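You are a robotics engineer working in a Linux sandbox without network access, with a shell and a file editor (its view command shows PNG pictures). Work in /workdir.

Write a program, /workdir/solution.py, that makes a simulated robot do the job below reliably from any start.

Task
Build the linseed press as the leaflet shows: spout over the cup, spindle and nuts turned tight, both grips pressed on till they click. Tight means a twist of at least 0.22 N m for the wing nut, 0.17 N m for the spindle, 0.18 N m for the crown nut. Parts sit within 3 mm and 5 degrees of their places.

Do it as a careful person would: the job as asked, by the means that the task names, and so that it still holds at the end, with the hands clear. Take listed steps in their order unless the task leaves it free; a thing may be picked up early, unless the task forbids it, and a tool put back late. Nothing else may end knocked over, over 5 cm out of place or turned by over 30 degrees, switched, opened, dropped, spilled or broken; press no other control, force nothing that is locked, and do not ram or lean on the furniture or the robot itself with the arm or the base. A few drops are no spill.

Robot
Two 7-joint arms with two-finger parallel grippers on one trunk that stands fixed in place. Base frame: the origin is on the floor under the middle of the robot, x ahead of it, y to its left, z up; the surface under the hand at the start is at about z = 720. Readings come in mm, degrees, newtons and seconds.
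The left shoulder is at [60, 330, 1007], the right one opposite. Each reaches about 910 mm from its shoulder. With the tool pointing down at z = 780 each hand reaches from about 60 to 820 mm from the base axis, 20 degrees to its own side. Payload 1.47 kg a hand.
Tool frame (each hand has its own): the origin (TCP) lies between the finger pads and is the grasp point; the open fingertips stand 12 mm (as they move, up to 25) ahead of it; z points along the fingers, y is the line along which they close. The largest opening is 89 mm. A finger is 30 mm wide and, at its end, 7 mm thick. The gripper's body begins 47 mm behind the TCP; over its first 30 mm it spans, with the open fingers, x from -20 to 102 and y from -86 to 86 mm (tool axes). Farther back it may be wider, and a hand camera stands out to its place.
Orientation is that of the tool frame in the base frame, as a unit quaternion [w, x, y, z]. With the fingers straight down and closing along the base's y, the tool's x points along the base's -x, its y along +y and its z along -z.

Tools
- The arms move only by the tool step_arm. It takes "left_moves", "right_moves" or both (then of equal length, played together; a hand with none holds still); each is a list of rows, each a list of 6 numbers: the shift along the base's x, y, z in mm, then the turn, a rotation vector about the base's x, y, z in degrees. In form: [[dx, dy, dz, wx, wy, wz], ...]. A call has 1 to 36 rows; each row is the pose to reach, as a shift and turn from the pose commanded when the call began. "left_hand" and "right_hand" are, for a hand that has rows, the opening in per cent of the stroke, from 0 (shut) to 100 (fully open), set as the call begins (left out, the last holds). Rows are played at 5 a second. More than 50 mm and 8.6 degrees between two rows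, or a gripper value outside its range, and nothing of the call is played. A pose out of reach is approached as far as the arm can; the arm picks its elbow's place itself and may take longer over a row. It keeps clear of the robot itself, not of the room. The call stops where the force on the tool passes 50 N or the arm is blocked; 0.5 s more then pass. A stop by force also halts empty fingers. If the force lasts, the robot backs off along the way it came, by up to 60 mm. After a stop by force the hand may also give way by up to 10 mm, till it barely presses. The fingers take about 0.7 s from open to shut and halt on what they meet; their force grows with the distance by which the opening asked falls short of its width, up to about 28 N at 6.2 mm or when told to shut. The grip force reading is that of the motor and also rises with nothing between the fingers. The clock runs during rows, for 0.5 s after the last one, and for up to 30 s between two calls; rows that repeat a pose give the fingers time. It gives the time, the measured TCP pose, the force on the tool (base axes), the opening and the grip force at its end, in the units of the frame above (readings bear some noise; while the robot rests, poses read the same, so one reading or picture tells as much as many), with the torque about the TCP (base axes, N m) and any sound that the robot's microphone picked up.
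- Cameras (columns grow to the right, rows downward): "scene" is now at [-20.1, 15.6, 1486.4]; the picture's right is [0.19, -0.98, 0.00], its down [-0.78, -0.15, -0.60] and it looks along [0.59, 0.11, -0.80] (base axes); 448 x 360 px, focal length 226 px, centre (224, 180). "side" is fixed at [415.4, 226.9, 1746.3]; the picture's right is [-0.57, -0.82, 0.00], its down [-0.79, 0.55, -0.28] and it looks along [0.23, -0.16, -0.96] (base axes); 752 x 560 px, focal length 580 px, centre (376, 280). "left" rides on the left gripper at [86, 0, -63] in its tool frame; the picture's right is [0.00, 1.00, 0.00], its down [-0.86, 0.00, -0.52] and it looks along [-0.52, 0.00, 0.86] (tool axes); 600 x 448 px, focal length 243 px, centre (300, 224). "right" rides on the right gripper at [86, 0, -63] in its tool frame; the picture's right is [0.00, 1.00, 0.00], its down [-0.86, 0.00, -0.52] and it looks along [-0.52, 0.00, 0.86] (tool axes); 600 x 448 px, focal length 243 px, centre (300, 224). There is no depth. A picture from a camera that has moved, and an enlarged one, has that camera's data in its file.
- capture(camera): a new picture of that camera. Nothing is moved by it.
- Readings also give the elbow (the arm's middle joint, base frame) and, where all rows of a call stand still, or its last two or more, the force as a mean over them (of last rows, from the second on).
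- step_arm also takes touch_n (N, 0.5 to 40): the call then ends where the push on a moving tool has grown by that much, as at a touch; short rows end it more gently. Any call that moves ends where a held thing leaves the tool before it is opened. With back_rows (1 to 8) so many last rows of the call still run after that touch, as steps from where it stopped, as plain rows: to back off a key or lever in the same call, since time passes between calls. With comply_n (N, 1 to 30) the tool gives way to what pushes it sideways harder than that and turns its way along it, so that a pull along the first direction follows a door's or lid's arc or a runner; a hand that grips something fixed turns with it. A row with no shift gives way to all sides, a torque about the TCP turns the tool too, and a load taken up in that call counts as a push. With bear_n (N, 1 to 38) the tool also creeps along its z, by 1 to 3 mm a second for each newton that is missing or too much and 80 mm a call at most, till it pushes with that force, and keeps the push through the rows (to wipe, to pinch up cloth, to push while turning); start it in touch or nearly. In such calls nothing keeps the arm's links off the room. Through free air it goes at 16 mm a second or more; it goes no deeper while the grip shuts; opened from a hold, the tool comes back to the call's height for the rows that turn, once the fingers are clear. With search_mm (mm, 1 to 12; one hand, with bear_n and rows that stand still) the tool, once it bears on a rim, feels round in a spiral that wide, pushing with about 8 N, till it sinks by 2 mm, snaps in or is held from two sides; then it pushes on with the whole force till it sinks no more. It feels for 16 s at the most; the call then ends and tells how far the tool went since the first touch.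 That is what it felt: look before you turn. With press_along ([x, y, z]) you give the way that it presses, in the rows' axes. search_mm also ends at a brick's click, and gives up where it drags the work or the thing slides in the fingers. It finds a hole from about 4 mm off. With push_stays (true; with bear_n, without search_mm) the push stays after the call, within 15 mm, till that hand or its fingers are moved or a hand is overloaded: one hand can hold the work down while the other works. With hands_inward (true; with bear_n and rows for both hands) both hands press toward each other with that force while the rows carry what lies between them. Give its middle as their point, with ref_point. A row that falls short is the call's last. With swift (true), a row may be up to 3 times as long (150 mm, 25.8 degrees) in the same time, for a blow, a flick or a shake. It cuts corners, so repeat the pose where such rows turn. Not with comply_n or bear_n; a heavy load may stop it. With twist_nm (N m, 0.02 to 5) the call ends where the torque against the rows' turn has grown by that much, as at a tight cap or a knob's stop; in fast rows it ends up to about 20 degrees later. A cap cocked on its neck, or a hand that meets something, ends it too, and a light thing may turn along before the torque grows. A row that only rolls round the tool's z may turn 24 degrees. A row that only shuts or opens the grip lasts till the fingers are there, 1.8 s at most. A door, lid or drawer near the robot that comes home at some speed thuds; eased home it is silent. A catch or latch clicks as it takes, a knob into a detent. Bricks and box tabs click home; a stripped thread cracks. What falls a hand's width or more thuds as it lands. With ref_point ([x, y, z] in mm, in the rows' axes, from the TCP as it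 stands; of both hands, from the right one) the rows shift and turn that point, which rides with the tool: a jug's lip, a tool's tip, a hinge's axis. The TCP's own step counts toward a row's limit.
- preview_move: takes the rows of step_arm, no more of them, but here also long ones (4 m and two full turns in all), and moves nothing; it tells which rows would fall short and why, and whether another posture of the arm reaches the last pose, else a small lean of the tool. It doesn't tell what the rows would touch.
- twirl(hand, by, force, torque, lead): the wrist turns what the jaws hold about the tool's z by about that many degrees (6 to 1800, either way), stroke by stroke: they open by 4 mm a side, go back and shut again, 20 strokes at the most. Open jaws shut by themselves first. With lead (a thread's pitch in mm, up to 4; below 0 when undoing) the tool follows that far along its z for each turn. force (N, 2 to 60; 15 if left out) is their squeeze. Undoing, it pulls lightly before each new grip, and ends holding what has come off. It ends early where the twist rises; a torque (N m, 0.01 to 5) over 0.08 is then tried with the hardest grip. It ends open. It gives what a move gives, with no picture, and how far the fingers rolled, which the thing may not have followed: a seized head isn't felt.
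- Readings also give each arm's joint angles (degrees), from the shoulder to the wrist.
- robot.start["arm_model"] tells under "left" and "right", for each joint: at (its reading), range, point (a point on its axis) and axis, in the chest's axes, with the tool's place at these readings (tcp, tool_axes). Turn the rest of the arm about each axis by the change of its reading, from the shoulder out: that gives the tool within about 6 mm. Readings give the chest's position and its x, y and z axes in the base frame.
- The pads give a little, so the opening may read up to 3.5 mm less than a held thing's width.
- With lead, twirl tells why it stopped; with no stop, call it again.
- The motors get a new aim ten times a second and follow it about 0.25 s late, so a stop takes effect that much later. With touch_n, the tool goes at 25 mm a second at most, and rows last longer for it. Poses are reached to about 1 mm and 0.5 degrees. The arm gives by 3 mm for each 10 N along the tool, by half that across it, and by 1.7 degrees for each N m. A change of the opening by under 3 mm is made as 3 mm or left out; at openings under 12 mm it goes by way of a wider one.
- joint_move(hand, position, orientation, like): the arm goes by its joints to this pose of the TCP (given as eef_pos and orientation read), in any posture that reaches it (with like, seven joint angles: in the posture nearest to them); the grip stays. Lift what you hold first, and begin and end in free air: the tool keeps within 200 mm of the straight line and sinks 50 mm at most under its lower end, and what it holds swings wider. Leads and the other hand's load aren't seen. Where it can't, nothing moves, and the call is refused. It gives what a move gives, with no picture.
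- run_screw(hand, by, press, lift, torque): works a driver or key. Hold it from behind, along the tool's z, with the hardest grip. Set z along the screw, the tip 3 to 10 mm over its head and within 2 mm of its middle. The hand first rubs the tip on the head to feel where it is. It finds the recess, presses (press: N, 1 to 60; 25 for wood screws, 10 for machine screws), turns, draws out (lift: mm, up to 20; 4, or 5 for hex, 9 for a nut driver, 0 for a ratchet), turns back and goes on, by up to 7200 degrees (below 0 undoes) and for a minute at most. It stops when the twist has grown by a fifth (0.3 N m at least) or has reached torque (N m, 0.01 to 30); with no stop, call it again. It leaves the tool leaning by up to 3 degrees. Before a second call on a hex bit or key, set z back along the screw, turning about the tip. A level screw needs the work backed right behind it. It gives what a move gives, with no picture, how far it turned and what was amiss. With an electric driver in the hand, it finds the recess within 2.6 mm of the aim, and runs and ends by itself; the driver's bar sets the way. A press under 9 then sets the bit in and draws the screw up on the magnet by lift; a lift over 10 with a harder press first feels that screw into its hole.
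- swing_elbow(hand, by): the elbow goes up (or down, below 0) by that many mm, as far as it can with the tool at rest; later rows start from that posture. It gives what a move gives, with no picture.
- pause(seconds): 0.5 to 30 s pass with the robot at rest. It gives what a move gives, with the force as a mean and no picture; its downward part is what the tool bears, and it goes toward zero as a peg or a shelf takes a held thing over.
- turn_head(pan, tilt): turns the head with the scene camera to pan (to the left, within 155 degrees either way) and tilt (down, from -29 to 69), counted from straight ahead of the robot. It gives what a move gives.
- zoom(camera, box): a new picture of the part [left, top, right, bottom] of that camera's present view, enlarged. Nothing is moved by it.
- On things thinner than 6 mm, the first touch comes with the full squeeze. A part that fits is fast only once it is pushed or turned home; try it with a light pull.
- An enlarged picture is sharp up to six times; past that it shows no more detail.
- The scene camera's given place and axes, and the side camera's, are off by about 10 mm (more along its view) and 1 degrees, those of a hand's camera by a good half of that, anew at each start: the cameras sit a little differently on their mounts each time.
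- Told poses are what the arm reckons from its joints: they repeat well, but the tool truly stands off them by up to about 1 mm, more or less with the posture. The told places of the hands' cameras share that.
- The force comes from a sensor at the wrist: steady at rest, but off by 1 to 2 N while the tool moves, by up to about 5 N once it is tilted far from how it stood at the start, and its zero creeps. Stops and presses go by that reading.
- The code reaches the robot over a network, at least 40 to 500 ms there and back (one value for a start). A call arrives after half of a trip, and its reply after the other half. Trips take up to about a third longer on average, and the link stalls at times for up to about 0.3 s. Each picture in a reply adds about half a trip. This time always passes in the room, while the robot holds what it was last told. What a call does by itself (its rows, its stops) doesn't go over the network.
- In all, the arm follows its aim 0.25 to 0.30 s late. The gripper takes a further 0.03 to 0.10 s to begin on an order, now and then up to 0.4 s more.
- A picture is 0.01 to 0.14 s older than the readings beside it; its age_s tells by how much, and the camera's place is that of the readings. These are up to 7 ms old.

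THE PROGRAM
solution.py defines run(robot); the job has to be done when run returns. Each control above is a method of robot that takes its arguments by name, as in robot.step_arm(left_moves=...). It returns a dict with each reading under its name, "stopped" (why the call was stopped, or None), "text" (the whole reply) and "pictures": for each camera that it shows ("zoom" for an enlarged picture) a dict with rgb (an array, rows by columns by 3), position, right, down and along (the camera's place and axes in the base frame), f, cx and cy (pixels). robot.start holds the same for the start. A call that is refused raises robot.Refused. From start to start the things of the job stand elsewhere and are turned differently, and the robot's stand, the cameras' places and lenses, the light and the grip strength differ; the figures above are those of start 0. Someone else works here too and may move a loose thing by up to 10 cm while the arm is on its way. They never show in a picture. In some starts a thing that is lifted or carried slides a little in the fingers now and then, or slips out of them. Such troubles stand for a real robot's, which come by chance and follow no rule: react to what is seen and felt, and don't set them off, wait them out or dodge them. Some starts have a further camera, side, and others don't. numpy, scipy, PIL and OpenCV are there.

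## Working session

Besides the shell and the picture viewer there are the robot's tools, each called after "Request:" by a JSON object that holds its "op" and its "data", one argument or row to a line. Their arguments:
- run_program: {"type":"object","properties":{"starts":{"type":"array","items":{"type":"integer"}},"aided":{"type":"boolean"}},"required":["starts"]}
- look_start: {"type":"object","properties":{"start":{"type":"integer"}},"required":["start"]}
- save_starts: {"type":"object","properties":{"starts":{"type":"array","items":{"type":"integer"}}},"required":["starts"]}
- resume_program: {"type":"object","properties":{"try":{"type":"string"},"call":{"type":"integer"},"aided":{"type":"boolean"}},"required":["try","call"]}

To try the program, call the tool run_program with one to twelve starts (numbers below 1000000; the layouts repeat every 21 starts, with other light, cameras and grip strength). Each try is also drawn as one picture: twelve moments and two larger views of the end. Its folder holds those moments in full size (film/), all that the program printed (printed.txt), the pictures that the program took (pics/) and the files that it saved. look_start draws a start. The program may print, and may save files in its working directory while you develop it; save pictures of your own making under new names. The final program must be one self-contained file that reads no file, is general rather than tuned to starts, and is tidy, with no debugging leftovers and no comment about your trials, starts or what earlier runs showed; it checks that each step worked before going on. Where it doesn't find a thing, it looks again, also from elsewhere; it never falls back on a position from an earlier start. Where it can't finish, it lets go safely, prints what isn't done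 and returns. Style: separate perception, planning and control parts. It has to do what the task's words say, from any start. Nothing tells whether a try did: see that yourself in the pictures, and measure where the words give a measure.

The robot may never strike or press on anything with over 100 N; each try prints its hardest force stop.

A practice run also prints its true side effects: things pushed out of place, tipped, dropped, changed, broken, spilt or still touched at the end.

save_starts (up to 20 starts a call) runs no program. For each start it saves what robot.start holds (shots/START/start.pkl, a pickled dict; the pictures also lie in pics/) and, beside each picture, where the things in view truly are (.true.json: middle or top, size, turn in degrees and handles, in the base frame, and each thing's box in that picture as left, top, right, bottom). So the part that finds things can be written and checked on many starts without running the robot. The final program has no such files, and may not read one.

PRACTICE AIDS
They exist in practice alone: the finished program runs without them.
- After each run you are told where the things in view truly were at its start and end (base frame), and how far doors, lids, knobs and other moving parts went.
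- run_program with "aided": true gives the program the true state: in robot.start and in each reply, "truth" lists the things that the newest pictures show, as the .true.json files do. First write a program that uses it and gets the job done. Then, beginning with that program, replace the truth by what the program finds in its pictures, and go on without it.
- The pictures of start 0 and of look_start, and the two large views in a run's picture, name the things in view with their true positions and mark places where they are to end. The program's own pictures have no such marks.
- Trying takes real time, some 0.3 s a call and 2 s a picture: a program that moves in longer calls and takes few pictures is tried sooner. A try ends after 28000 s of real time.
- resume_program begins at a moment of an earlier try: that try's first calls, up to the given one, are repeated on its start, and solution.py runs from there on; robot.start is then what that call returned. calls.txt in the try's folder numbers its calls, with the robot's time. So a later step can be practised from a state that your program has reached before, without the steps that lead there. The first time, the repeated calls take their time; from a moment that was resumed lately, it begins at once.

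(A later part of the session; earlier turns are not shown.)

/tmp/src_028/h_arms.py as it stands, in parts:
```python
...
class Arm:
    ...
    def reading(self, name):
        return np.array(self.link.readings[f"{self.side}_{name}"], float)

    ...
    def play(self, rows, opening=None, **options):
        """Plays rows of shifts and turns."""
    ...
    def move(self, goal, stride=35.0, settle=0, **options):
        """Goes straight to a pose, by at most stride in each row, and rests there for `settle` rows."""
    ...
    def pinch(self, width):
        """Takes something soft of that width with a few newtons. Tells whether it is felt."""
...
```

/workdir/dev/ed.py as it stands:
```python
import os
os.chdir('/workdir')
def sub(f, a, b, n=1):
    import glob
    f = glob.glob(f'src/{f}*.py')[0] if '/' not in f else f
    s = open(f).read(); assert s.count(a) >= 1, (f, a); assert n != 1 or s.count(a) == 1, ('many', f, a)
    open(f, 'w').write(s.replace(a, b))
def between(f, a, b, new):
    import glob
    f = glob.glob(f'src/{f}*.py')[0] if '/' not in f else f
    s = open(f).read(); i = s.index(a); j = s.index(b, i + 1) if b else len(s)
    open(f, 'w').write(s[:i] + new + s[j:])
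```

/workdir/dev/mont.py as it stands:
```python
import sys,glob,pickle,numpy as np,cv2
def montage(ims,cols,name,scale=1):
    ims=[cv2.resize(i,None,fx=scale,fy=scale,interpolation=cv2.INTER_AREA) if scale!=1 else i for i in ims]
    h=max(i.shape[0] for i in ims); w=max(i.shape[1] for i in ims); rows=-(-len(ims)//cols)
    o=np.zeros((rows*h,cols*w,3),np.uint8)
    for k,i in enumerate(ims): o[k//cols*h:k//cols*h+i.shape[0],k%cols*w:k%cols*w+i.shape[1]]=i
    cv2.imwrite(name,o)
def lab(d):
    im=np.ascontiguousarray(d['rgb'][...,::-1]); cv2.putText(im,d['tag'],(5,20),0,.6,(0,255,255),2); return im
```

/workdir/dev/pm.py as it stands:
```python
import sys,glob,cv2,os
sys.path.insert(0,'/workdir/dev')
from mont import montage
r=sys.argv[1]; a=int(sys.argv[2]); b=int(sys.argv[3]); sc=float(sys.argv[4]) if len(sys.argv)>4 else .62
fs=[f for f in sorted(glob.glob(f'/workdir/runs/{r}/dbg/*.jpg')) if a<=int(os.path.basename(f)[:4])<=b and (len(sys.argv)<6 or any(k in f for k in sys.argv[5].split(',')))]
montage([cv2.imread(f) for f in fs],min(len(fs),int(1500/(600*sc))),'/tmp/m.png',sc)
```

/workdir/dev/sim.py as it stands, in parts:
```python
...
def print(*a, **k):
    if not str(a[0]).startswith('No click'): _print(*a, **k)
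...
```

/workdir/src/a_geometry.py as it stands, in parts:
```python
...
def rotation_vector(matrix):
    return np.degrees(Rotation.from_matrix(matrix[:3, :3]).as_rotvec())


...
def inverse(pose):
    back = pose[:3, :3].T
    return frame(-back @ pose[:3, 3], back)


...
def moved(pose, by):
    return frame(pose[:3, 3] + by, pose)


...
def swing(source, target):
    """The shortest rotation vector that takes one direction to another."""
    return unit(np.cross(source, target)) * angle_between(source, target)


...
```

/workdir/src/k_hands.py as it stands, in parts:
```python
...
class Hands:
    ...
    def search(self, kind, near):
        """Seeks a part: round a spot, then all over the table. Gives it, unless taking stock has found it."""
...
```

Request:
{"op": "resume_program", "data": {
  "try": "029_start2",
  "call": 136,
  "aided": true
}}

```text
start 2: the program ran to its end; ended at 213 s after 19 calls; force stops 0; side effects: none; picture: runs/030_start2/film.png
truly, at the start (base frame, mm): press base middle [620.0, 23.0, 811.0], turned -88.0 degrees; catch cup middle [397.0, -22.0, 736.0], turned 139.0 degrees; drip pan middle [575.0, 204.0, 729.0], turned -125.0 degrees; drain plate middle [509.0, 385.0, 726.0], turned 171.0 degrees; cage ring middle [724.0, 203.0, 731.0], turned 148.0 degrees; cage ring middle [618.0, 345.0, 731.0], turned 165.0 degrees; cage ring middle [440.0, 156.0, 731.0], turned 53.0 degrees; linseed puck middle [771.0, 0.0, 732.0], turned 88.0 degrees; press piston middle [532.0, -167.0, 738.0], turned -97.0 degrees; crosshead middle [616.0, -233.0, 732.0], turned -95.0 degrees; pillar middle [709.0, -139.0, 794.0], turned -89.0 degrees; thick washer middle [519.0, -260.0, 723.0], turned -101.0 degrees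; pillar middle [711.0, -259.0, 794.0], turned -89.0 degrees; thick washer middle [427.0, -154.0, 723.0], turned -87.0 degrees; turning bar middle [867.0, -228.0, 734.0], turned -160.0 degrees; wing nut middle [306.0, -128.0, 730.0], turned -34.0 degrees
truly, at the end (base frame, mm): press base middle [620.0, 23.0, 811.0], turned -88.0 degrees; catch cup middle [566.0, 21.0, 751.0], turned 111.0 degrees; drip pan middle [633.0, 23.0, 781.0], turned -88.0 degrees; drain plate middle [645.0, 24.0, 782.0], turned 129.0 degrees; cage ring middle [724.0, 203.0, 731.0], turned 148.0 degrees; cage ring middle [645.0, 23.0, 787.0], turned 123.0 degrees; cage ring middle [440.0, 156.0, 731.0], turned 53.0 degrees; linseed puck middle [771.0, 1.0, 732.0], turned 87.0 degrees; press piston middle [532.0, -167.0, 738.0], turned -97.0 degrees; crosshead middle [616.0, -233.0, 732.0], turned -95.0 degrees; pillar middle [709.0, -139.0, 794.0], turned -89.0 degrees; thick washer middle [519.0, -260.0, 723.0], turned -101.0 degrees; pillar middle [711.0, -259.0, 794.0], turned -89.0 degrees; thick washer middle [427.0, -154.0, 723.0], turned -87.0 degrees; turning bar middle [867.0, -228.0, 734.0], turned -160.0 degrees; wing nut middle [306.0, -128.0, 730.0], turned -34.0 degrees
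[{'name': 'linseed puck', 'centre': [771.0, 0.0, 732.0], 'size': [42.0, 42.0, 24.0], 'yaw': 88.0, 'tilt': 0, 'foot_top_z': [720.0, 744.0]}]
46 -> 46.0 0.1 None
43 -> 42.9 0.1 None
40 -> 40.8 1.4 None
[{'name': 'linseed puck', 'centre': [771.0, 0.0, 732.0], 'size': [42.0, 42.0, 24.0], 'yaw': 88.0, 'tilt': 0, 'foot_top_z': [720.0, 744.0]}]
40 -> 40.8 1.6 None
40.8 1.5
[{'name': 'linseed puck', 'centre': [771.0, 1.0, 781.0], 'size': [42.0, 42.0, 24.0], 'yaw': 88.0, 'tilt': 0, 'foot_top_z': [769.0, 793.0]}]
50 -> 49.7 0.0 None
[{'name': 'linseed puck', 'centre': [771.0, 1.0, 732.0], 'size': [42.0, 42.0, 24.0], 'yaw': 87.0, 'tilt': 0, 'foot_top_z': [720.0, 744.0]}]
43 -> 42.4 0.1 None
40 -> 40.3 1.9 None
50 -> 50.4 0.1 None
42.4 -> 42.4 0.1 None
39.4 -> 40.3 2.8 None
50 -> 49.9 0.1 None
[{'name': 'linseed puck', 'centre': [771.0, 1.0, 732.0], 'size': [42.0, 42.0, 24.0], 'yaw': 87.0, 'tilt': 0, 'foot_top_z': [720.0, 744.0]}]
done 4 calls 148 cpu 1 wall 144 []
```

```bash
cd /workdir && python3 - <<'EOF'
exec(open('dev/ed.py').read())
between('h_', '    def pinch(self, width):', '    def swing(self', '''    def pinch(self, width):
        """Takes something soft of that width with a few newtons, closing in the smallest steps. Tells whether it is felt."""
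        for squeeze in (1.9, 2.9, 3.9):
            for gap in (6.2, 3.1, 0):
                self.play(np.zeros((3, 6)), width - squeeze + gap)
            if self.reading("gripper_force") > 0.9:
                return self.width - width < 2
        return False

''')
EOF
N=40 W=170 ./lg 029_start2 800 903 "FIT|TROUBLE|LOWER|STEP|STOP|bear|heard|PLAN"; python3 dev/pm.py 029_start2 845 900 0.6
```

```text
[801] FIT check crown nut 0.84 n=289 at [645.5 23.6 929.7] d [-0. -0.4 1.9] w [3.2 0.1 0.]
[801] =========== STEP 18 grip cpu 76 wall 2031
[808] FIT <genexpr> bar 0.73 n=712 at [644.8 23.5 917.2] d [-0.3 -0.4 1.3] w [0. 0. 0.7] yaw 59.5
[808] FIT <genexpr> bar 0.73 n=712 at [644.9 23.5 917.3] d [-2.5 1. 1.4] w [0. 0. -3.3] yaw 59.5
[808] FIT <genexpr> bar 0.32 n=734 at [646.8 22.4 913.5] d [1.4 -2.1 -2.4] w [0. 0. -1.2] yaw 89.6
[808] FIT <genexpr> bar 0.73 n=712 at [644.9 23.5 917.3] d [-2. -0.8 1.4] w [0. 0. -7.3] yaw 59.5
[808] FIT <genexpr> bar 0.73 n=712 at [644.9 23.5 917.3] d [-0.3 0.5 1.4] w [0. 0. 8.7] yaw -120.5
[808] FIT <genexpr> bar 0.73 n=712 at [644.8 23.5 917.2] d [0.3 0.8 1.3] w [0. 0. -7.3] yaw 59.5
[808] FIT <genexpr> bar 0.32 n=763 at [648.1 20.9 914.6] d [1.3 -1.4 -1.3] w [0. 0. 1.4] yaw 72.2
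[808] FIT <genexpr> bar 0.29 n=751 at [643.3 24.8 917.] d [-0.9 0.7 1.1] w [0. 0. 2.6] yaw -134.5
[808] PLAN grip 0.2s (right 14.7 lean 30 60 tcp [19.0 0.0 34.0] w 23 from [475.0 -74.0 731.0] to [620.0 -21.0 927.0] 0 39.0 35.0)
[808] PLAN grip 0.3s (left 11.9 lean 24 60 tcp [19.0 0.0 34.0] w 23 from [486.0 39.0 729.0] to [620.0 -21.0 927.0] 0 39.0 35.0)
[811] FIT look_at grip 0.59 n=263 at [486.5 39.6 730.6] d [0.9 0.4 1.1] w [0. 0. 1.7]
[811] FIT look_at grip 0.93 n=262 at [486.9 40.6 732.6] d [0.1 0.8 0.2] w [6.2 0.5 -1.1]
[818] FIT look_at_press base 0.68 n=195 at [645.5 24.2 718.6] d [-0.1 0.4 -1.9] w [0. 0. 0.9]
[820] FIT look_in_hand grip 0.86 n=329 at [619.7 -19.9 964.5] d [-1.2 0.7 0.8] w [0.3 -0.1 0.5]
[821] FIT line_up bar 0.80 n=324 at [645.4 24. 915.7] d [-1.1 -0.6 -0.2] w [0. 0. -0.3]
[823] 1359.0 s l 9x[0. -0. -13.] {touch_n: 4} -> [604.4 -12.7 977.5] F [2.5 1.9 -1.2] M [-0.21 0.06 -0.37] w 22.9 [35 17 1 129 12 -26 -8] STOP touch; the commanded pose n
[824] 1377.3 s l 2x[0. 0. 0.] {bear_n: 8 search_mm: 3 press_along: [0 0 -1]} -> [604.7 -13.5 963.7] F [2.9 1.0 7.6] M [-0.31 -0.13 -0.38] w 22.9 the left tool went since 
[824] LOWER True 3.7 (short 2.5)
[833] FIT reach_for grip 0.89 n=320 at [620.2 -21.5 930.2] d [0.7 -0.5 0.8] w [0.2 -0. -0.]
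[835] 1396.1 s r 11x[0. 0. -16.] {touch_n: 4} -> [620.4 -21.1 988.5] F [0.4 0.4 0.5] w 0.0 [28 36 1 64 -1 81 -1] STOP touch; the commanded pose now lies on the rows line 
[843] 1404.6 s r 2x[-0.56 -0.24 -2.5] -> [620.0 -21.7 987.1] F [-1.0 0.1 21.3] M [-0.17 0.05 -0.01] w 0.0 heard: snap
[846] FIT check grip 0.87 n=321 at [620.5 -21.7 929.] d [-0.3 -1.1 2.1] w [0.2 -0. 0.]
[846] =========== STEP 19 grip cpu 80 wall 2184
[846] PLAN grip 0.2s (right 15.1 lean 30 60 tcp [19.0 0.0 34.0] w 23 from [475.0 -74.0 731.0] to [672.0 70.0 927.0] 0 39.0 35.0)
[850] FIT look_at grip 0.94 n=264 at [475.5 -71.7 732.1] d [0.7 2.3 0.6] w [0. 0. 0.]
[850] FIT look_at grip 0.95 n=265 at [475.6 -71.5 732.1] d [0. 0.2 0.1] w [0.2 -0. 0.]
[857] FIT look_at_press base 0.52 n=157 at [647.2 23.4 719.8] d [1.7 -0.2 -0.7] w [0. 0. -1.4]
[857] FIT look_at_press base 0.58 n=152 at [645.6 26.6 720.5] d [0.1 2.1 -0.] w [0. 0. 0.7]
[859] FIT look_in_hand grip 0.88 n=240 at [670.8 72.4 964.5] d [-0.6 -0.4 -0.2] w [-0.1 0.2 0.]
[860] FIT line_up bar 0.69 n=186 at [644.5 23.2 915.8] d [-2.1 -3.8 -0.1] w [0. 0. 1.]
[863] 1435.5 s r 9x[-0. -0. -13.] {touch_n: 4} -> [653.4 60.0 964.1] F [-1.0 1.1 0.5] M [-0.05 -0.18 -0.2] w 22.9 [29 29 11 112 26 -22 -25] STOP touch; the commanded pose
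[863] LOWER True 2.9 (short 2.5)
[872] FIT reach_for grip 0.94 n=215 at [669.3 69.7 931.3] d [0.6 0.5 1.9] w [-0.1 -0.1 0.]
[874] 1453.3 s l 11x[-0. -0. -16.] {touch_n: 4} -> [675.3 66.5 992.3] F [0.5 1.2 0.1] M [-0.16 0.08 -0.03] w 0.0 [22 28 1 80 2 58 -8] STOP touch; the commanded pose now l
[878] 1457.6 s l 2x[-0.12 0.08 -2.5] -> [674.6 66.5 990.9] F [-1.5 1.4 10.0] M [-0.14 0.2 -0.02] w 0.0 heard: snap
[881] FIT check grip 0.94 n=312 at [669.1 69.6 929.4] d [-2.6 -2.9 2.5] w [-0.2 -0.2 -0.]
[888] FIT identify grip spot [671.63 72.54 926.9] 0.90 n=244 mid [669.21 69.9 945.86] lean 1
[888] TROUBLE the grip does not sit in its place
```

View /tmp/m.png

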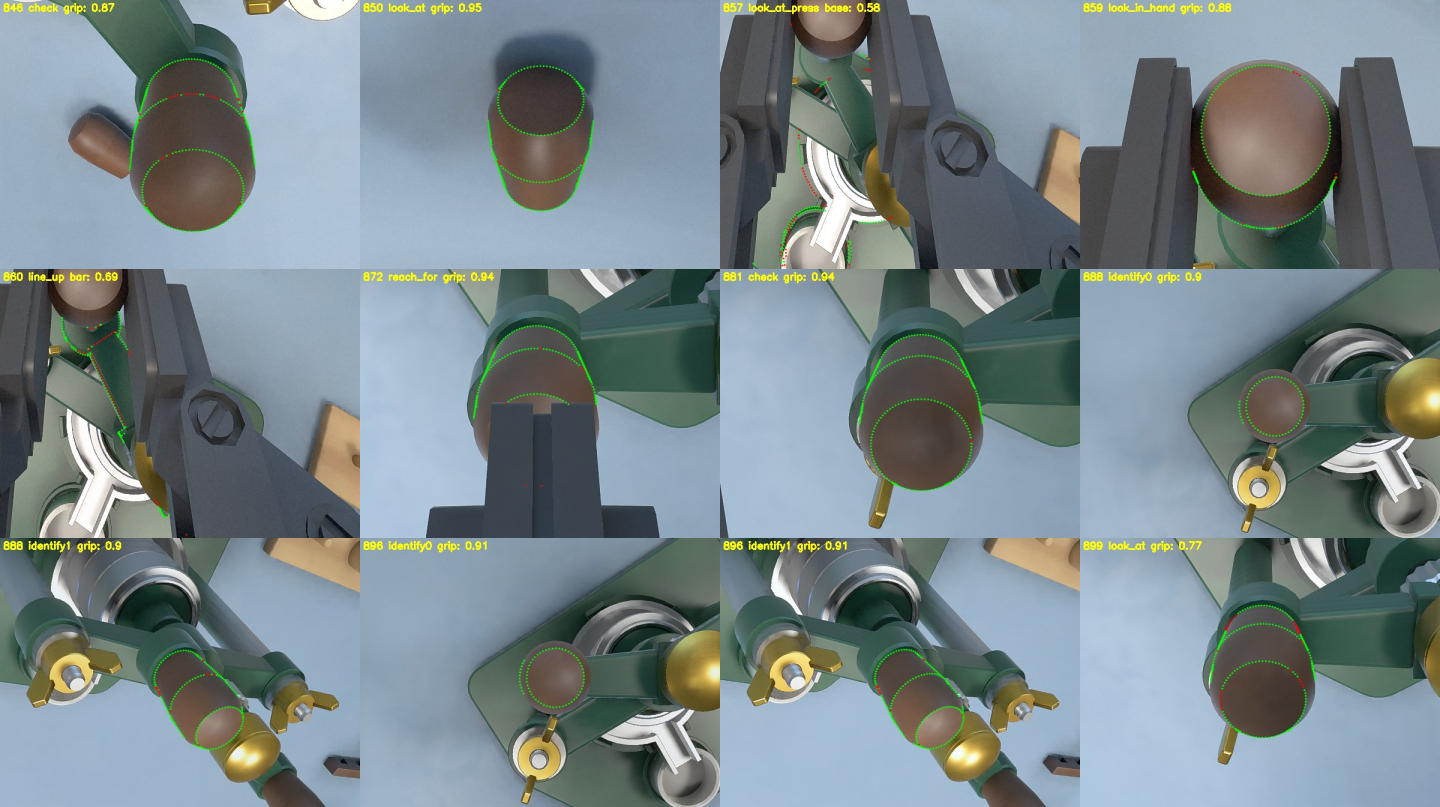

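```bash
cd /workdir && N=45 W=150 ./lg 029_start8 100 265 "FIT|TROUBLE|LOWER|STEP|bear"; python3 dev/pm.py 029_start8 215 236 0.6
```

```text
[111] FIT identify pan spot [707.79 316.44 720.] 0.77 n=977 mid [708.67 316.29 729.11] lean 2
[114] FIT look_at pan 0.65 n=770 at [696.3 315.3 721.4] d [-0.6 0.3 0.2] w [0. -0. 0.]
[121] FIT look_at_press base 0.77 n=482 at [570.3 105.3 720.4] d [-0.7 0. -0.1] w [0. 0. -0.6]
[123] FIT look_in_hand pan 0.83 n=859 at [570.8 104.6 793.2] d [0.3 -0.4 -5.3] w [-3.1 -3.1 0.1]
[124] FIT line_up base 0.85 n=492 at [569.7 106.3 720.8] d [-0.6 1. 0.3] w [0. 0. 0.]
[126] LOWER True 2.0 (short 2)
[129] FIT check pan 0.81 n=882 at [569.9 106.1 774.3] d [0.2 -0.2 2.1] w [-0.3 -0.3 0.1]
[129] =========== STEP 2 plate cpu 158 wall 489
[134] FIT look_at plate 0.90 n=931 at [310.9 102.5 722.1] d [1.5 -0.8 2.1] w [0. 0. 0.]
[142] FIT look_at_press base 0.79 n=446 at [570.3 107.3 721.7] d [0. 1.5 1.2] w [0. 0. 1.2]
[144] FIT look_in_hand plate 0.91 n=1221 at [569.4 108.3 810.1] d [-0. -0.1 1.6] w [0.1 -0.1 0.]
[145] FIT line_up pan 0.79 n=517 at [569.7 107.1 773.3] d [0.1 -1.3 1.1] w [0. 0. 0.]
[148] LOWER True 2.8 (short 3)
[151] FIT check plate 0.92 n=1112 at [569.7 107.6 778.6] d [0. 0.5 3.4] w [0.1 0.1 -0.]
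[151] =========== STEP 3 ring cpu 160 wall 520
[156] FIT look_at ring 0.80 n=1262 at [576.3 335.7 722.8] d [0.3 0.5 2.8] w [0. 0. 0.]
[164] FIT look_at_press base 0.79 n=810 at [571. 104.4 721.] d [0.7 -2.7 0.5] w [0. 0. -0.7]
[166] FIT look_in_hand ring 0.79 n=1501 at [569.8 104.1 810.9] d [-0.2 0. 2.4] w [-0.1 -0.2 -0.]
[167] FIT line_up plate 0.80 n=507 at [569.9 105.4 778.1] d [-0.5 1.3 2.9] w [0. 0. 0.]
[170] LOWER True 3.9 (short 4.5)
[173] FIT check ring 0.80 n=1405 at [570.5 105.3 778.9] d [0.6 -0.1 3.7] w [-0. 0. -0.]
[173] =========== STEP 4 puck cpu 163 wall 556
[178] FIT look_at puck 0.70 n=413 at [533.7 431. 721.5] d [0.4 0.6 1.5] w [0. 0. 0.]
[188] FIT look_at_press base 0.78 n=627 at [569.6 104.1 720.2] d [-1.4 -0.2 -0.3] w [0. 0. -0.4]
[190] FIT look_in_hand puck 0.61 n=455 at [567.6 105.8 814.5] d [-0.8 0.7 -2.5] w [0.3 0.2 0.]
[191] FIT line_up ring 0.80 n=1094 at [570. 105. 778.8] d [1.5 -0.1 3.6] w [0. 0. 0.]
[194] LOWER True -4.2 (short 0.0)
[197] FIT check puck 0.71 n=424 at [570.4 103.6 790.6] d [1. -1.8 3.4] w [2.2 2.7 0.]
[197] =========== STEP 5 ring cpu 165 wall 601
[202] FIT look_at ring 0.79 n=1280 at [451. 304.6 722.7] d [1. 1.1 2.7] w [0. 0. 0.]
[210] FIT look_at_press base 0.79 n=536 at [570.5 105.6 720.3] d [0.9 1.5 -0.2] w [0. 0. 0.]
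[212] FIT look_in_hand ring 0.76 n=1484 at [569.6 106.2 833.] d [-0. 0.1 2.4] w [-0.4 0.2 -0.]
[213] FIT line_up ring 0.81 n=977 at [571.2 103.7 778.5] d [1.9 -2.9 3.3] w [0. 0. 0.]
[216] LOWER True -0.0 (short 0.0)
[219] FIT check ring 0.82 n=1388 at [572. 103.1 797.] d [0.7 -0.6 3.9] w [-0.1 0. -0.]
[227] FIT identify ring spot [571.25 103.69 793.1] 0.84 n=1469 mid [571.93 103.61 805.78] lean 1
[227] TROUBLE the ring does not sit in its place
[235] FIT identify ring spot [569.38 106.57 793.1] 0.83 n=1503 mid [571.7 103.64 805.54] lean 1
[238] FIT look_at ring 0.79 n=1176 at [571.9 102.9 796.6] d [0.1 -0.8 2.] w [0. 0. 0.]
[245] FIT look_at_press base 0.80 n=479 at [570.4 106.1 720.5] d [-0. 0.6 0.] w [0. 0. -0.]
[247] FIT look_in_hand ring 0.75 n=1461 at [568.9 107.6 831.1] d [-0.4 0.4 -0.3] w [-0.3 0.6 0.]
[248] FIT line_up ring 0.82 n=997 at [571.3 103.6 778.8] d [1.9 -3.5 3.6] w [0. 0. 0.]
[251] LOWER True -0.5 (short 0.0)
[254] FIT check ring 0.82 n=1381 at [572. 102.9 796.7] d [0.7 -0.7 3.6] w [-0.1 -0. 0.]
[262] FIT identify ring spot [571.26 103.6 793.1] 0.83 n=1468 mid [571.95 103.55 805.93] lean 1
```

View /tmp/m.png

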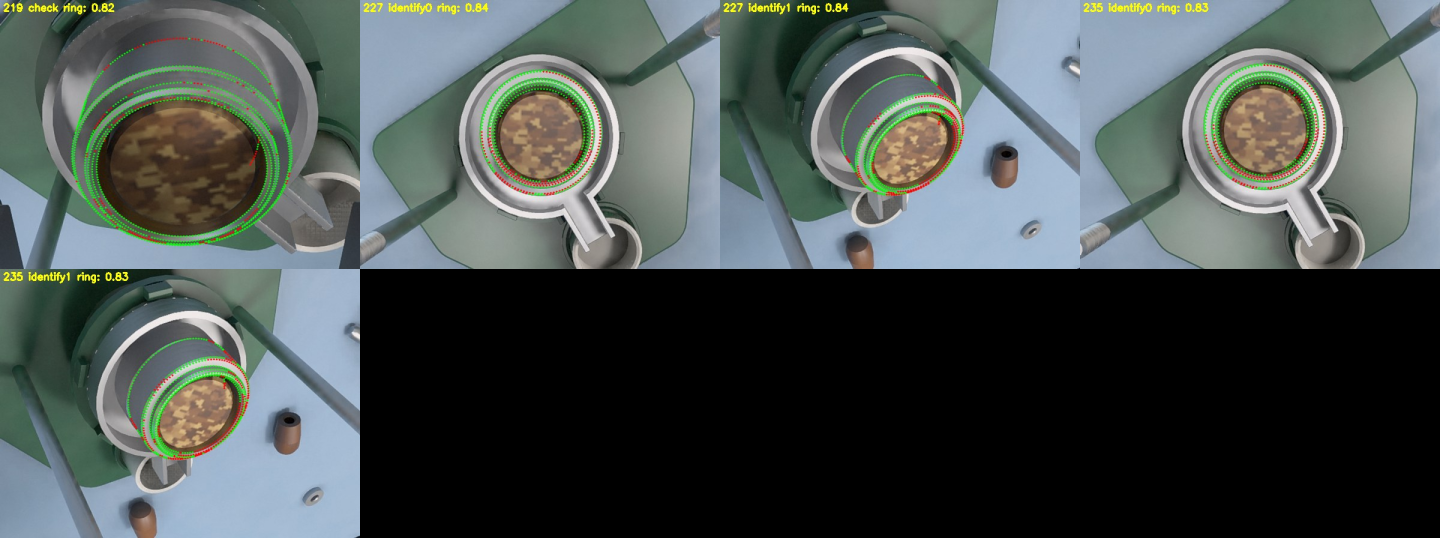

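```bash
cd /workdir && python3 - <<'EOF'
import re,glob,collections
D=collections.defaultdict(list)
for f in sorted(glob.glob('runs/029_start*/log.txt')):
    for l in open(f):
        m=re.search(r'FIT check (.*?) ([\d.]+) n=(\d+) at \[.*?\] d \[(.*?)\] w \[(.*?)\]',l)
        if m:
            d=[float(x) for x in m[4].split()]; w=[float(x) for x in m[5].split()]
            D[m[1]].append(f"{d[2]:.1f}/{float(m[2])*100:.0f}" + (f"(t{(w[0]**2+w[1]**2)**.5:.0f})" if (w[0]**2+w[1]**2)>6 else ''))
for k,v in D.items(): print(k, ' '.join(v))
EOF
N=22 W=150 ./lg 029_start7 220 262 "FIT|TROUBLE|LOWER|STEP|bear|STOP";  N=40 W=170 ./lg 029_start9 84 150 "FIT|TROUBLE|LOWER|STEP|bear|STOP|PLAN|hand"; python3 dev/pm.py 029_start9 86 150 0.5
cat > dev/x.py <<'EOF'
arm = hands.arms['left']; arm.aim = arm.pose
def go(*d, stride=5, **k):
    arm.move(moved(arm.aim, d), stride, **k); print(d, k, (arm.pose - arm.aim)[:3, 3].round(1), rotation_vector(arm.pose @ inverse(arm.aim)).round(2))
go(0,0,120, stride=25, settle=2); go(-130, 20, 60, stride=25, settle=2)
for _ in range(2):
    go(0,0,-40, stride=25, settle=2); go(1,-1,-15, settle=2); go(0,0,-13, stride=1.5, touch_n=4); go(0,0,-6, stride=1.5, touch_n=4); go(-.8,0,0); go(0,0,0, settle=3); go(0,0,74, stride=25, settle=2)
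EOF
./mk '{"resume":"029_start2/ck_129.pkl","script":"x.py"}'
```

```text
cup 1.7/93 1.5/93 2.0/93 1.3/91 2.2/80 1.9/88 1.9/90 1.9/89 2.2/91 1.9/94 2.5/91 2.2/93
pan 1.2/81 0.8/79 0.8/80 1.8/83 1.5/80 1.2/82 1.3/74 1.6/78 2.1/81 1.4/82
plate 2.2/92 2.7/90 2.3/91 2.9/89 2.6/88 2.5/92 3.2/86 2.8/86 3.4/92 2.7/90
ring 2.8/84 3.0/88 1.5/47 2.4/80 2.6/80 2.8/77 2.8/84 3.2/86 3.5/87 3.2/83 3.7/86 3.6/79 3.0/76 2.9/82 3.0/78 3.5/83 2.8/84 3.2/78 3.2/75 3.6/78 3.0/79 2.9/78 3.1/82 3.1/75 3.7/80 3.9/82 3.6/82 3.8/84 3.7/83 3.6/82 3.8/85 3.8/77 3.4/82 3.5/78 3.7/79
puck 0.8/58 1.0/70 1.8/68(t4) 4.8/56 2.4/53 2.4/65 2.8/67 2.8/59(t3) 3.4/71(t3)
piston 2.8/90 1.8/84 1.7/84 2.8/81 2.3/78 1.9/83 2.5/77 2.1/76 1.9/77 2.4/85
pillar 2.2/93 2.0/93 2.0/93 1.6/95 1.9/91 1.2/93 1.9/91 1.3/95 1.7/84 0.8/93 2.3/93 1.6/93 2.2/93 1.6/93 2.1/94 1.4/95 -8.8/77 1.7/95
crosshead 1.9/83 1.3/82 1.8/88 1.7/85 1.6/79 1.9/84 1.6/80
washer 2.0/88 2.8/91 2.3/90 2.5/90 2.4/91 2.3/91 2.8/89 2.0/91 2.2/85 2.0/84 1.9/89 2.5/86 2.5/89 2.4/91
wing nut 1.9/75 2.2/72 2.0/75 1.4/69 1.5/72 2.1/75 2.4/68 1.4/74 1.5/74 1.8/71 2.0/75 0.9/71 2.0/74 1.8/75
spindle 0.7/66 0.4/70 -0.6/68 0.8/64 0.7/65 0.1/66 0.7/65
bar 0.8/77 0.8/77 1.4/76 1.1/73 0.2/70 0.9/76 1.2/74
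crown nut 1.1/82(t3) 1.2/80(t3) 1.4/85(t3) 1.9/84(t3) 1.0/80(t3) 1.2/91 0.9/83(t3)
grip 2.7/91 1.8/89 2.2/90 1.5/93 2.3/94 2.1/88 2.1/87 2.5/94 -3.3/45(t4) 0.6/44 5.9/39(t3) 6.9/46(t6) 1.5/85 1.4/88 1.6/93 2.1/92 1.7/91 1.9/92 2.2/91 1.9/94
[226] FIT look_at_press base 0.81 n=675 at [599.6 41.4 721.5] d [0.4 -3. 1.] w [0. 0. -0.1]
[228] FIT look_in_hand piston 0.84 n=420 at [599.7 41. 853.] d [-0.5 0.4 0.8] w [-0.1 -0.1 0.]
[229] FIT line_up ring 0.76 n=1032 at [601.2 43.1 814.] d [0.8 2.8 3.] w [0. 0. 0.]
[233] 341.9 s l 7x[-0. -0. -10.] {touch_n: 4} -> [601.6 43.4 864.0] F [-0.1 -0.2 -2.8] w 23.6 [28 33 -1 88 1 59 -1] STOP touch; the commanded pose now
[233] LOWER True 0.6 (short 0.0)
[236] FIT check piston 0.76 n=460 at [600.2 43.8 813.3] d [-1. 0.8 2.1] w [-0.1 -0.2 -0.]
[244] FIT identify piston spot [601.2 43.07 811.2] 0.78 n=444 mid [599.94 44.35 830.43] lean 1
[244] TROUBLE the piston does not sit in its place
[252] FIT identify piston spot [600.43 40.22 811.2] 0.76 n=395 mid [599.48 43.79 829.79] lean 1
[256] FIT look_at piston 0.74 n=389 at [599.2 44.3 813.6] d [-0. 0.8 1.8] w [0. 0. 0.]
[260] 380.4 s r 6x[0. 0. 55.] -> [600.0 45.1 917.1] F [0.5 0.5 -0.1] w 0.0 [34 42 1 64 -2 75 -11] STOP the held thing left the tool; 
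[260] TROUBLE the piston slipped out of the fingers
[85] FIT check pan 0.82 n=815 at [612. 45.1 773.7] d [-0.1 -0.4 1.4] w [-0. -0.1 0.2]
[85] =========== STEP 2 plate cpu 29 wall 200
[85] PLAN plate 0.3s (left 8.1 lean 0 0 tcp [0.0 0.0 25.0] w 43.2 from [519.0 274.0 720.0] to [612.0 45.0 775.0] 0 59.2 49.2)
[89] FIT look_at plate 0.88 n=915 at [518.2 275. 721.9] d [-0.4 0.6 1.9] w [0. 0. 0.]
[90] 126.8 s l 2x[-0.44 0.63 -15.] {hand: 66.7} -> [517.9 275.0 784.4] F [0.0 -0.1 0.2] w 58.8 gf 0.1 
[92] 130.8 s l 1x[0. 0. 0.] {hand: 0.0} -> [518.2 275.1 744.9] F [0.1 0.0 0.4] w 0.0 gf 21.7 
[92] TROUBLE the plate is not properly between the fingers
[93] 131.9 s l 1x[0. 0. 0.] {hand: 15.8} -> [518.5 275.4 745.5] F [0.2 1.2 2.7] w 13.6 gf 0.1 
[97] 137.8 s l 1x[0. 0. 0.] {hand: 100.0} -> [455.8 274.9 867.5] F [0.3 -0.2 0.2] w 88.4 gf 0.0 
[101] FIT identify plate spot [518.25 274.97 720.] NONE
[113] FIT identify plate spot [463.57 195.93 720.] 0.89 n=1145 mid [463.47 196.24 725.63] lean 1
[113] PLAN plate 0.3s (right 8.1 lean 1 0 tcp [0.0 0.0 25.0] w 43.2 from [463.0 196.0 720.0] to [612.0 45.0 775.0] 0 59.2 49.2)
[117] FIT look_at plate 0.87 n=925 at [463. 196.7 721.4] d [-0.5 0.5 1.1] w [0. 0. 0.]
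[118] 169.2 s r 2x[-0.51 0.57 -15.] {hand: 66.7} -> [462.8 197.1 785.1] F [0.3 -0.2 0.2] w 59.6 gf 0.0 
[120] 173.8 s r 1x[0. 0. 0.] {hand: 0.0} -> [463.3 197.1 744.8] F [0.1 -0.1 0.3] w 43.2 gf 27.9 
[125] FIT look_at_press base 0.75 n=547 at [610. 47.5 720.1] d [-1.6 2.4 -0.4] w [0. 0. 0.5]
[127] FIT look_in_hand plate 0.91 n=1221 at [611.2 48.2 810.] d [0.4 0.5 1.2] w [0.5 -0.6 0.]
[128] FIT line_up pan 0.77 n=496 at [611.6 45.1 773.6] d [1. -2.9 1.4] w [0. 0. 0.]
[131] LOWER True 2.0 (short 3)
[132] 191.4 s r 1x[0. 0. 0.] {hand: 55.4} -> [611.8 45.2 802.5] F [0.1 -0.2 0.0] w 49.6 gf 0.1 
[134] FIT check plate 0.90 n=1117 at [612.3 44.9 777.9] d [0.7 -0.2 2.7] w [0.2 0. 0.]
[138] 199.8 s r 1x[0. 0. 0.] {hand: 100.0} -> [558.1 14.2 922.7] F [0.5 0.6 0.5] w 88.8 gf 0.0 
[142] FIT identify plate spot [611.56 45.07 775.2] 0.91 n=1134 mid [611.54 44.33 782.18] lean 1
[142] TROUBLE the plate does not sit in its place
[143] 205.8 s r 1x[0. 0. 0.] {hand: 100.0} -> [549.0 81.8 917.5] F [-0.1 0.5 0.7] w 88.8 gf 0.0 
[150] FIT identify plate spot [610.51 48.01 775.2] 0.89 n=1120 mid [611.75 44.07 781.39] lean 1
[150] PLAN plate 0.3s None
[150] PLAN plate 0.3s None
[150] PLAN plate 0.3s None
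[150] TROUBLE there is no way to take the plate
```

View /tmp/m.png

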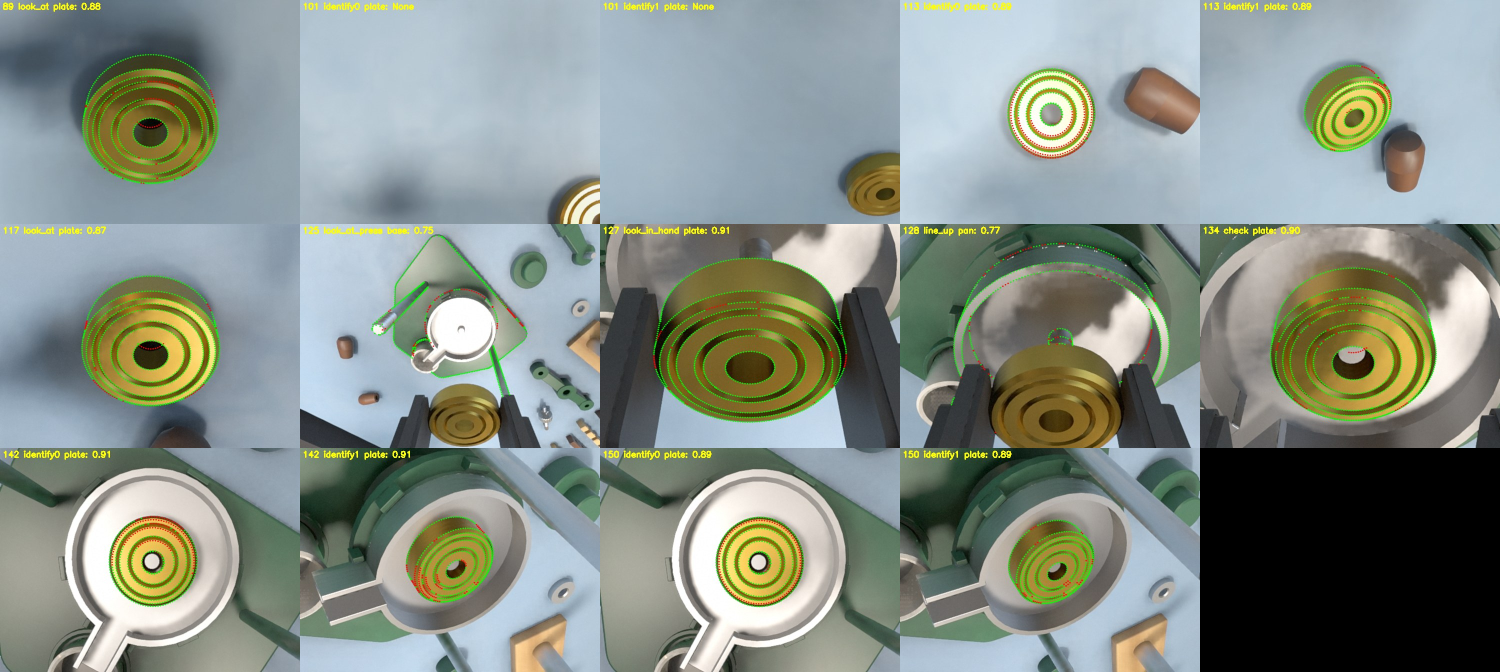

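Request:
{"op": "resume_program", "data": {
  "try": "029_start2",
  "call": 136,
  "aided": true
}}

```text
start 2: the program ran to its end; ended at 219 s after 17 calls; force stops 0; side effects: none; picture: runs/031_start2/film.png
truly, at the start (base frame, mm): press base middle [620.0, 23.0, 811.0], turned -88.0 degrees; catch cup middle [397.0, -22.0, 736.0], turned 139.0 degrees; drip pan middle [575.0, 204.0, 729.0], turned -125.0 degrees; drain plate middle [509.0, 385.0, 726.0], turned 171.0 degrees; cage ring middle [724.0, 203.0, 731.0], turned 148.0 degrees; cage ring middle [618.0, 345.0, 731.0], turned 165.0 degrees; cage ring middle [440.0, 156.0, 731.0], turned 53.0 degrees; linseed puck middle [771.0, 0.0, 732.0], turned 88.0 degrees; press piston middle [532.0, -167.0, 738.0], turned -97.0 degrees; crosshead middle [616.0, -233.0, 732.0], turned -95.0 degrees; pillar middle [709.0, -139.0, 794.0], turned -89.0 degrees; thick washer middle [519.0, -260.0, 723.0], turned -101.0 degrees; pillar middle [711.0, -259.0, 794.0], turned -89.0 degrees; thick washer middle [427.0, -154.0, 723.0], turned -87.0 degrees; turning bar middle [867.0, -228.0, 734.0], turned -160.0 degrees; wing nut middle [306.0, -128.0, 730.0], turned -34.0 degrees
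truly, at the end (base frame, mm): press base middle [620.0, 23.0, 811.0], turned -88.0 degrees; catch cup middle [566.0, 21.0, 751.0], turned 111.0 degrees; drip pan middle [633.0, 23.0, 781.0], turned -88.0 degrees; drain plate middle [645.0, 24.0, 782.0], turned 129.0 degrees; cage ring middle [724.0, 203.0, 731.0], turned 148.0 degrees; cage ring middle [645.0, 23.0, 787.0], turned 123.0 degrees; cage ring middle [440.0, 156.0, 731.0], turned 53.0 degrees; linseed puck middle [771.0, 0.0, 732.0], turned 88.0 degrees; press piston middle [532.0, -167.0, 738.0], turned -97.0 degrees; crosshead middle [616.0, -233.0, 732.0], turned -95.0 degrees; pillar middle [709.0, -139.0, 794.0], turned -89.0 degrees; thick washer middle [519.0, -260.0, 723.0], turned -101.0 degrees; pillar middle [711.0, -259.0, 794.0], turned -89.0 degrees; thick washer middle [427.0, -154.0, 723.0], turned -87.0 degrees; turning bar middle [867.0, -228.0, 734.0], turned -160.0 degrees; wing nut middle [306.0, -128.0, 730.0], turned -34.0 degrees
(0, 0, 120) {'settle': 2} [ 0.  -0.2 -0.4] [0. 0. 0.]
(-130, 20, 60) {'settle': 2} [-0.4  0.1 -1.1] [-0.12  0.13  0.09]
(0, 0, -40) {'settle': 2} [-0.4  0.1 -0.7] [-0.13  0.02  0.09]
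(1, -1, -15) {'settle': 2} [-0.3  0.1 -0.6] [-0.13  0.02  0.09]
(0, 0, -13) {'touch_n': 4} [-0.2 -0.5 -0.8] [-0.    0.11  0.11]
(0, 0, -6) {'touch_n': 4} [-0.2  0.1 -0.6] [-0.02  0.    0.11]
(-0.8, 0, 0) {} [ 0.7  0.1 -0.4] [-0.13  0.02  0.09]
(0, 0, 0) {'settle': 3} [-0.5  0.1 -0.5] [-0.13  0.02  0.09]
(0, 0, 74) {'settle': 2} [-0.1 -0.2 -0.5] [-0.13  0.02  0.09]
(0, 0, -40) {'settle': 2} [ 0.1 -0.6 -0.9] [-0.13  0.02  0.09]
(1, -1, -15) {'settle': 2} [-0.5  0.1 -0.8] [-0.13  0.02  0.09]
(0, 0, -13) {'touch_n': 4} [-0.6 -0.1 -0.3] [ 0.01  0.11 -0.  ]
(0, 0, -6) {'touch_n': 4} [-0.2 -0.3 -0.8] [0. 0. 0.]
(-0.8, 0, 0) {} [ 0.5 -0.3 -0.9] [-0.11  0.01 -0.02]
(0, 0, 0) {'settle': 3} [ 0.5 -0.3 -0.8] [-0.13  0.02  0.09]
(0, 0, 74) {'settle': 2} [-0.5  0.1 -0.1] [-0.13  0.02  0.09]
done 4 calls 146 cpu 0 wall 17 []
```

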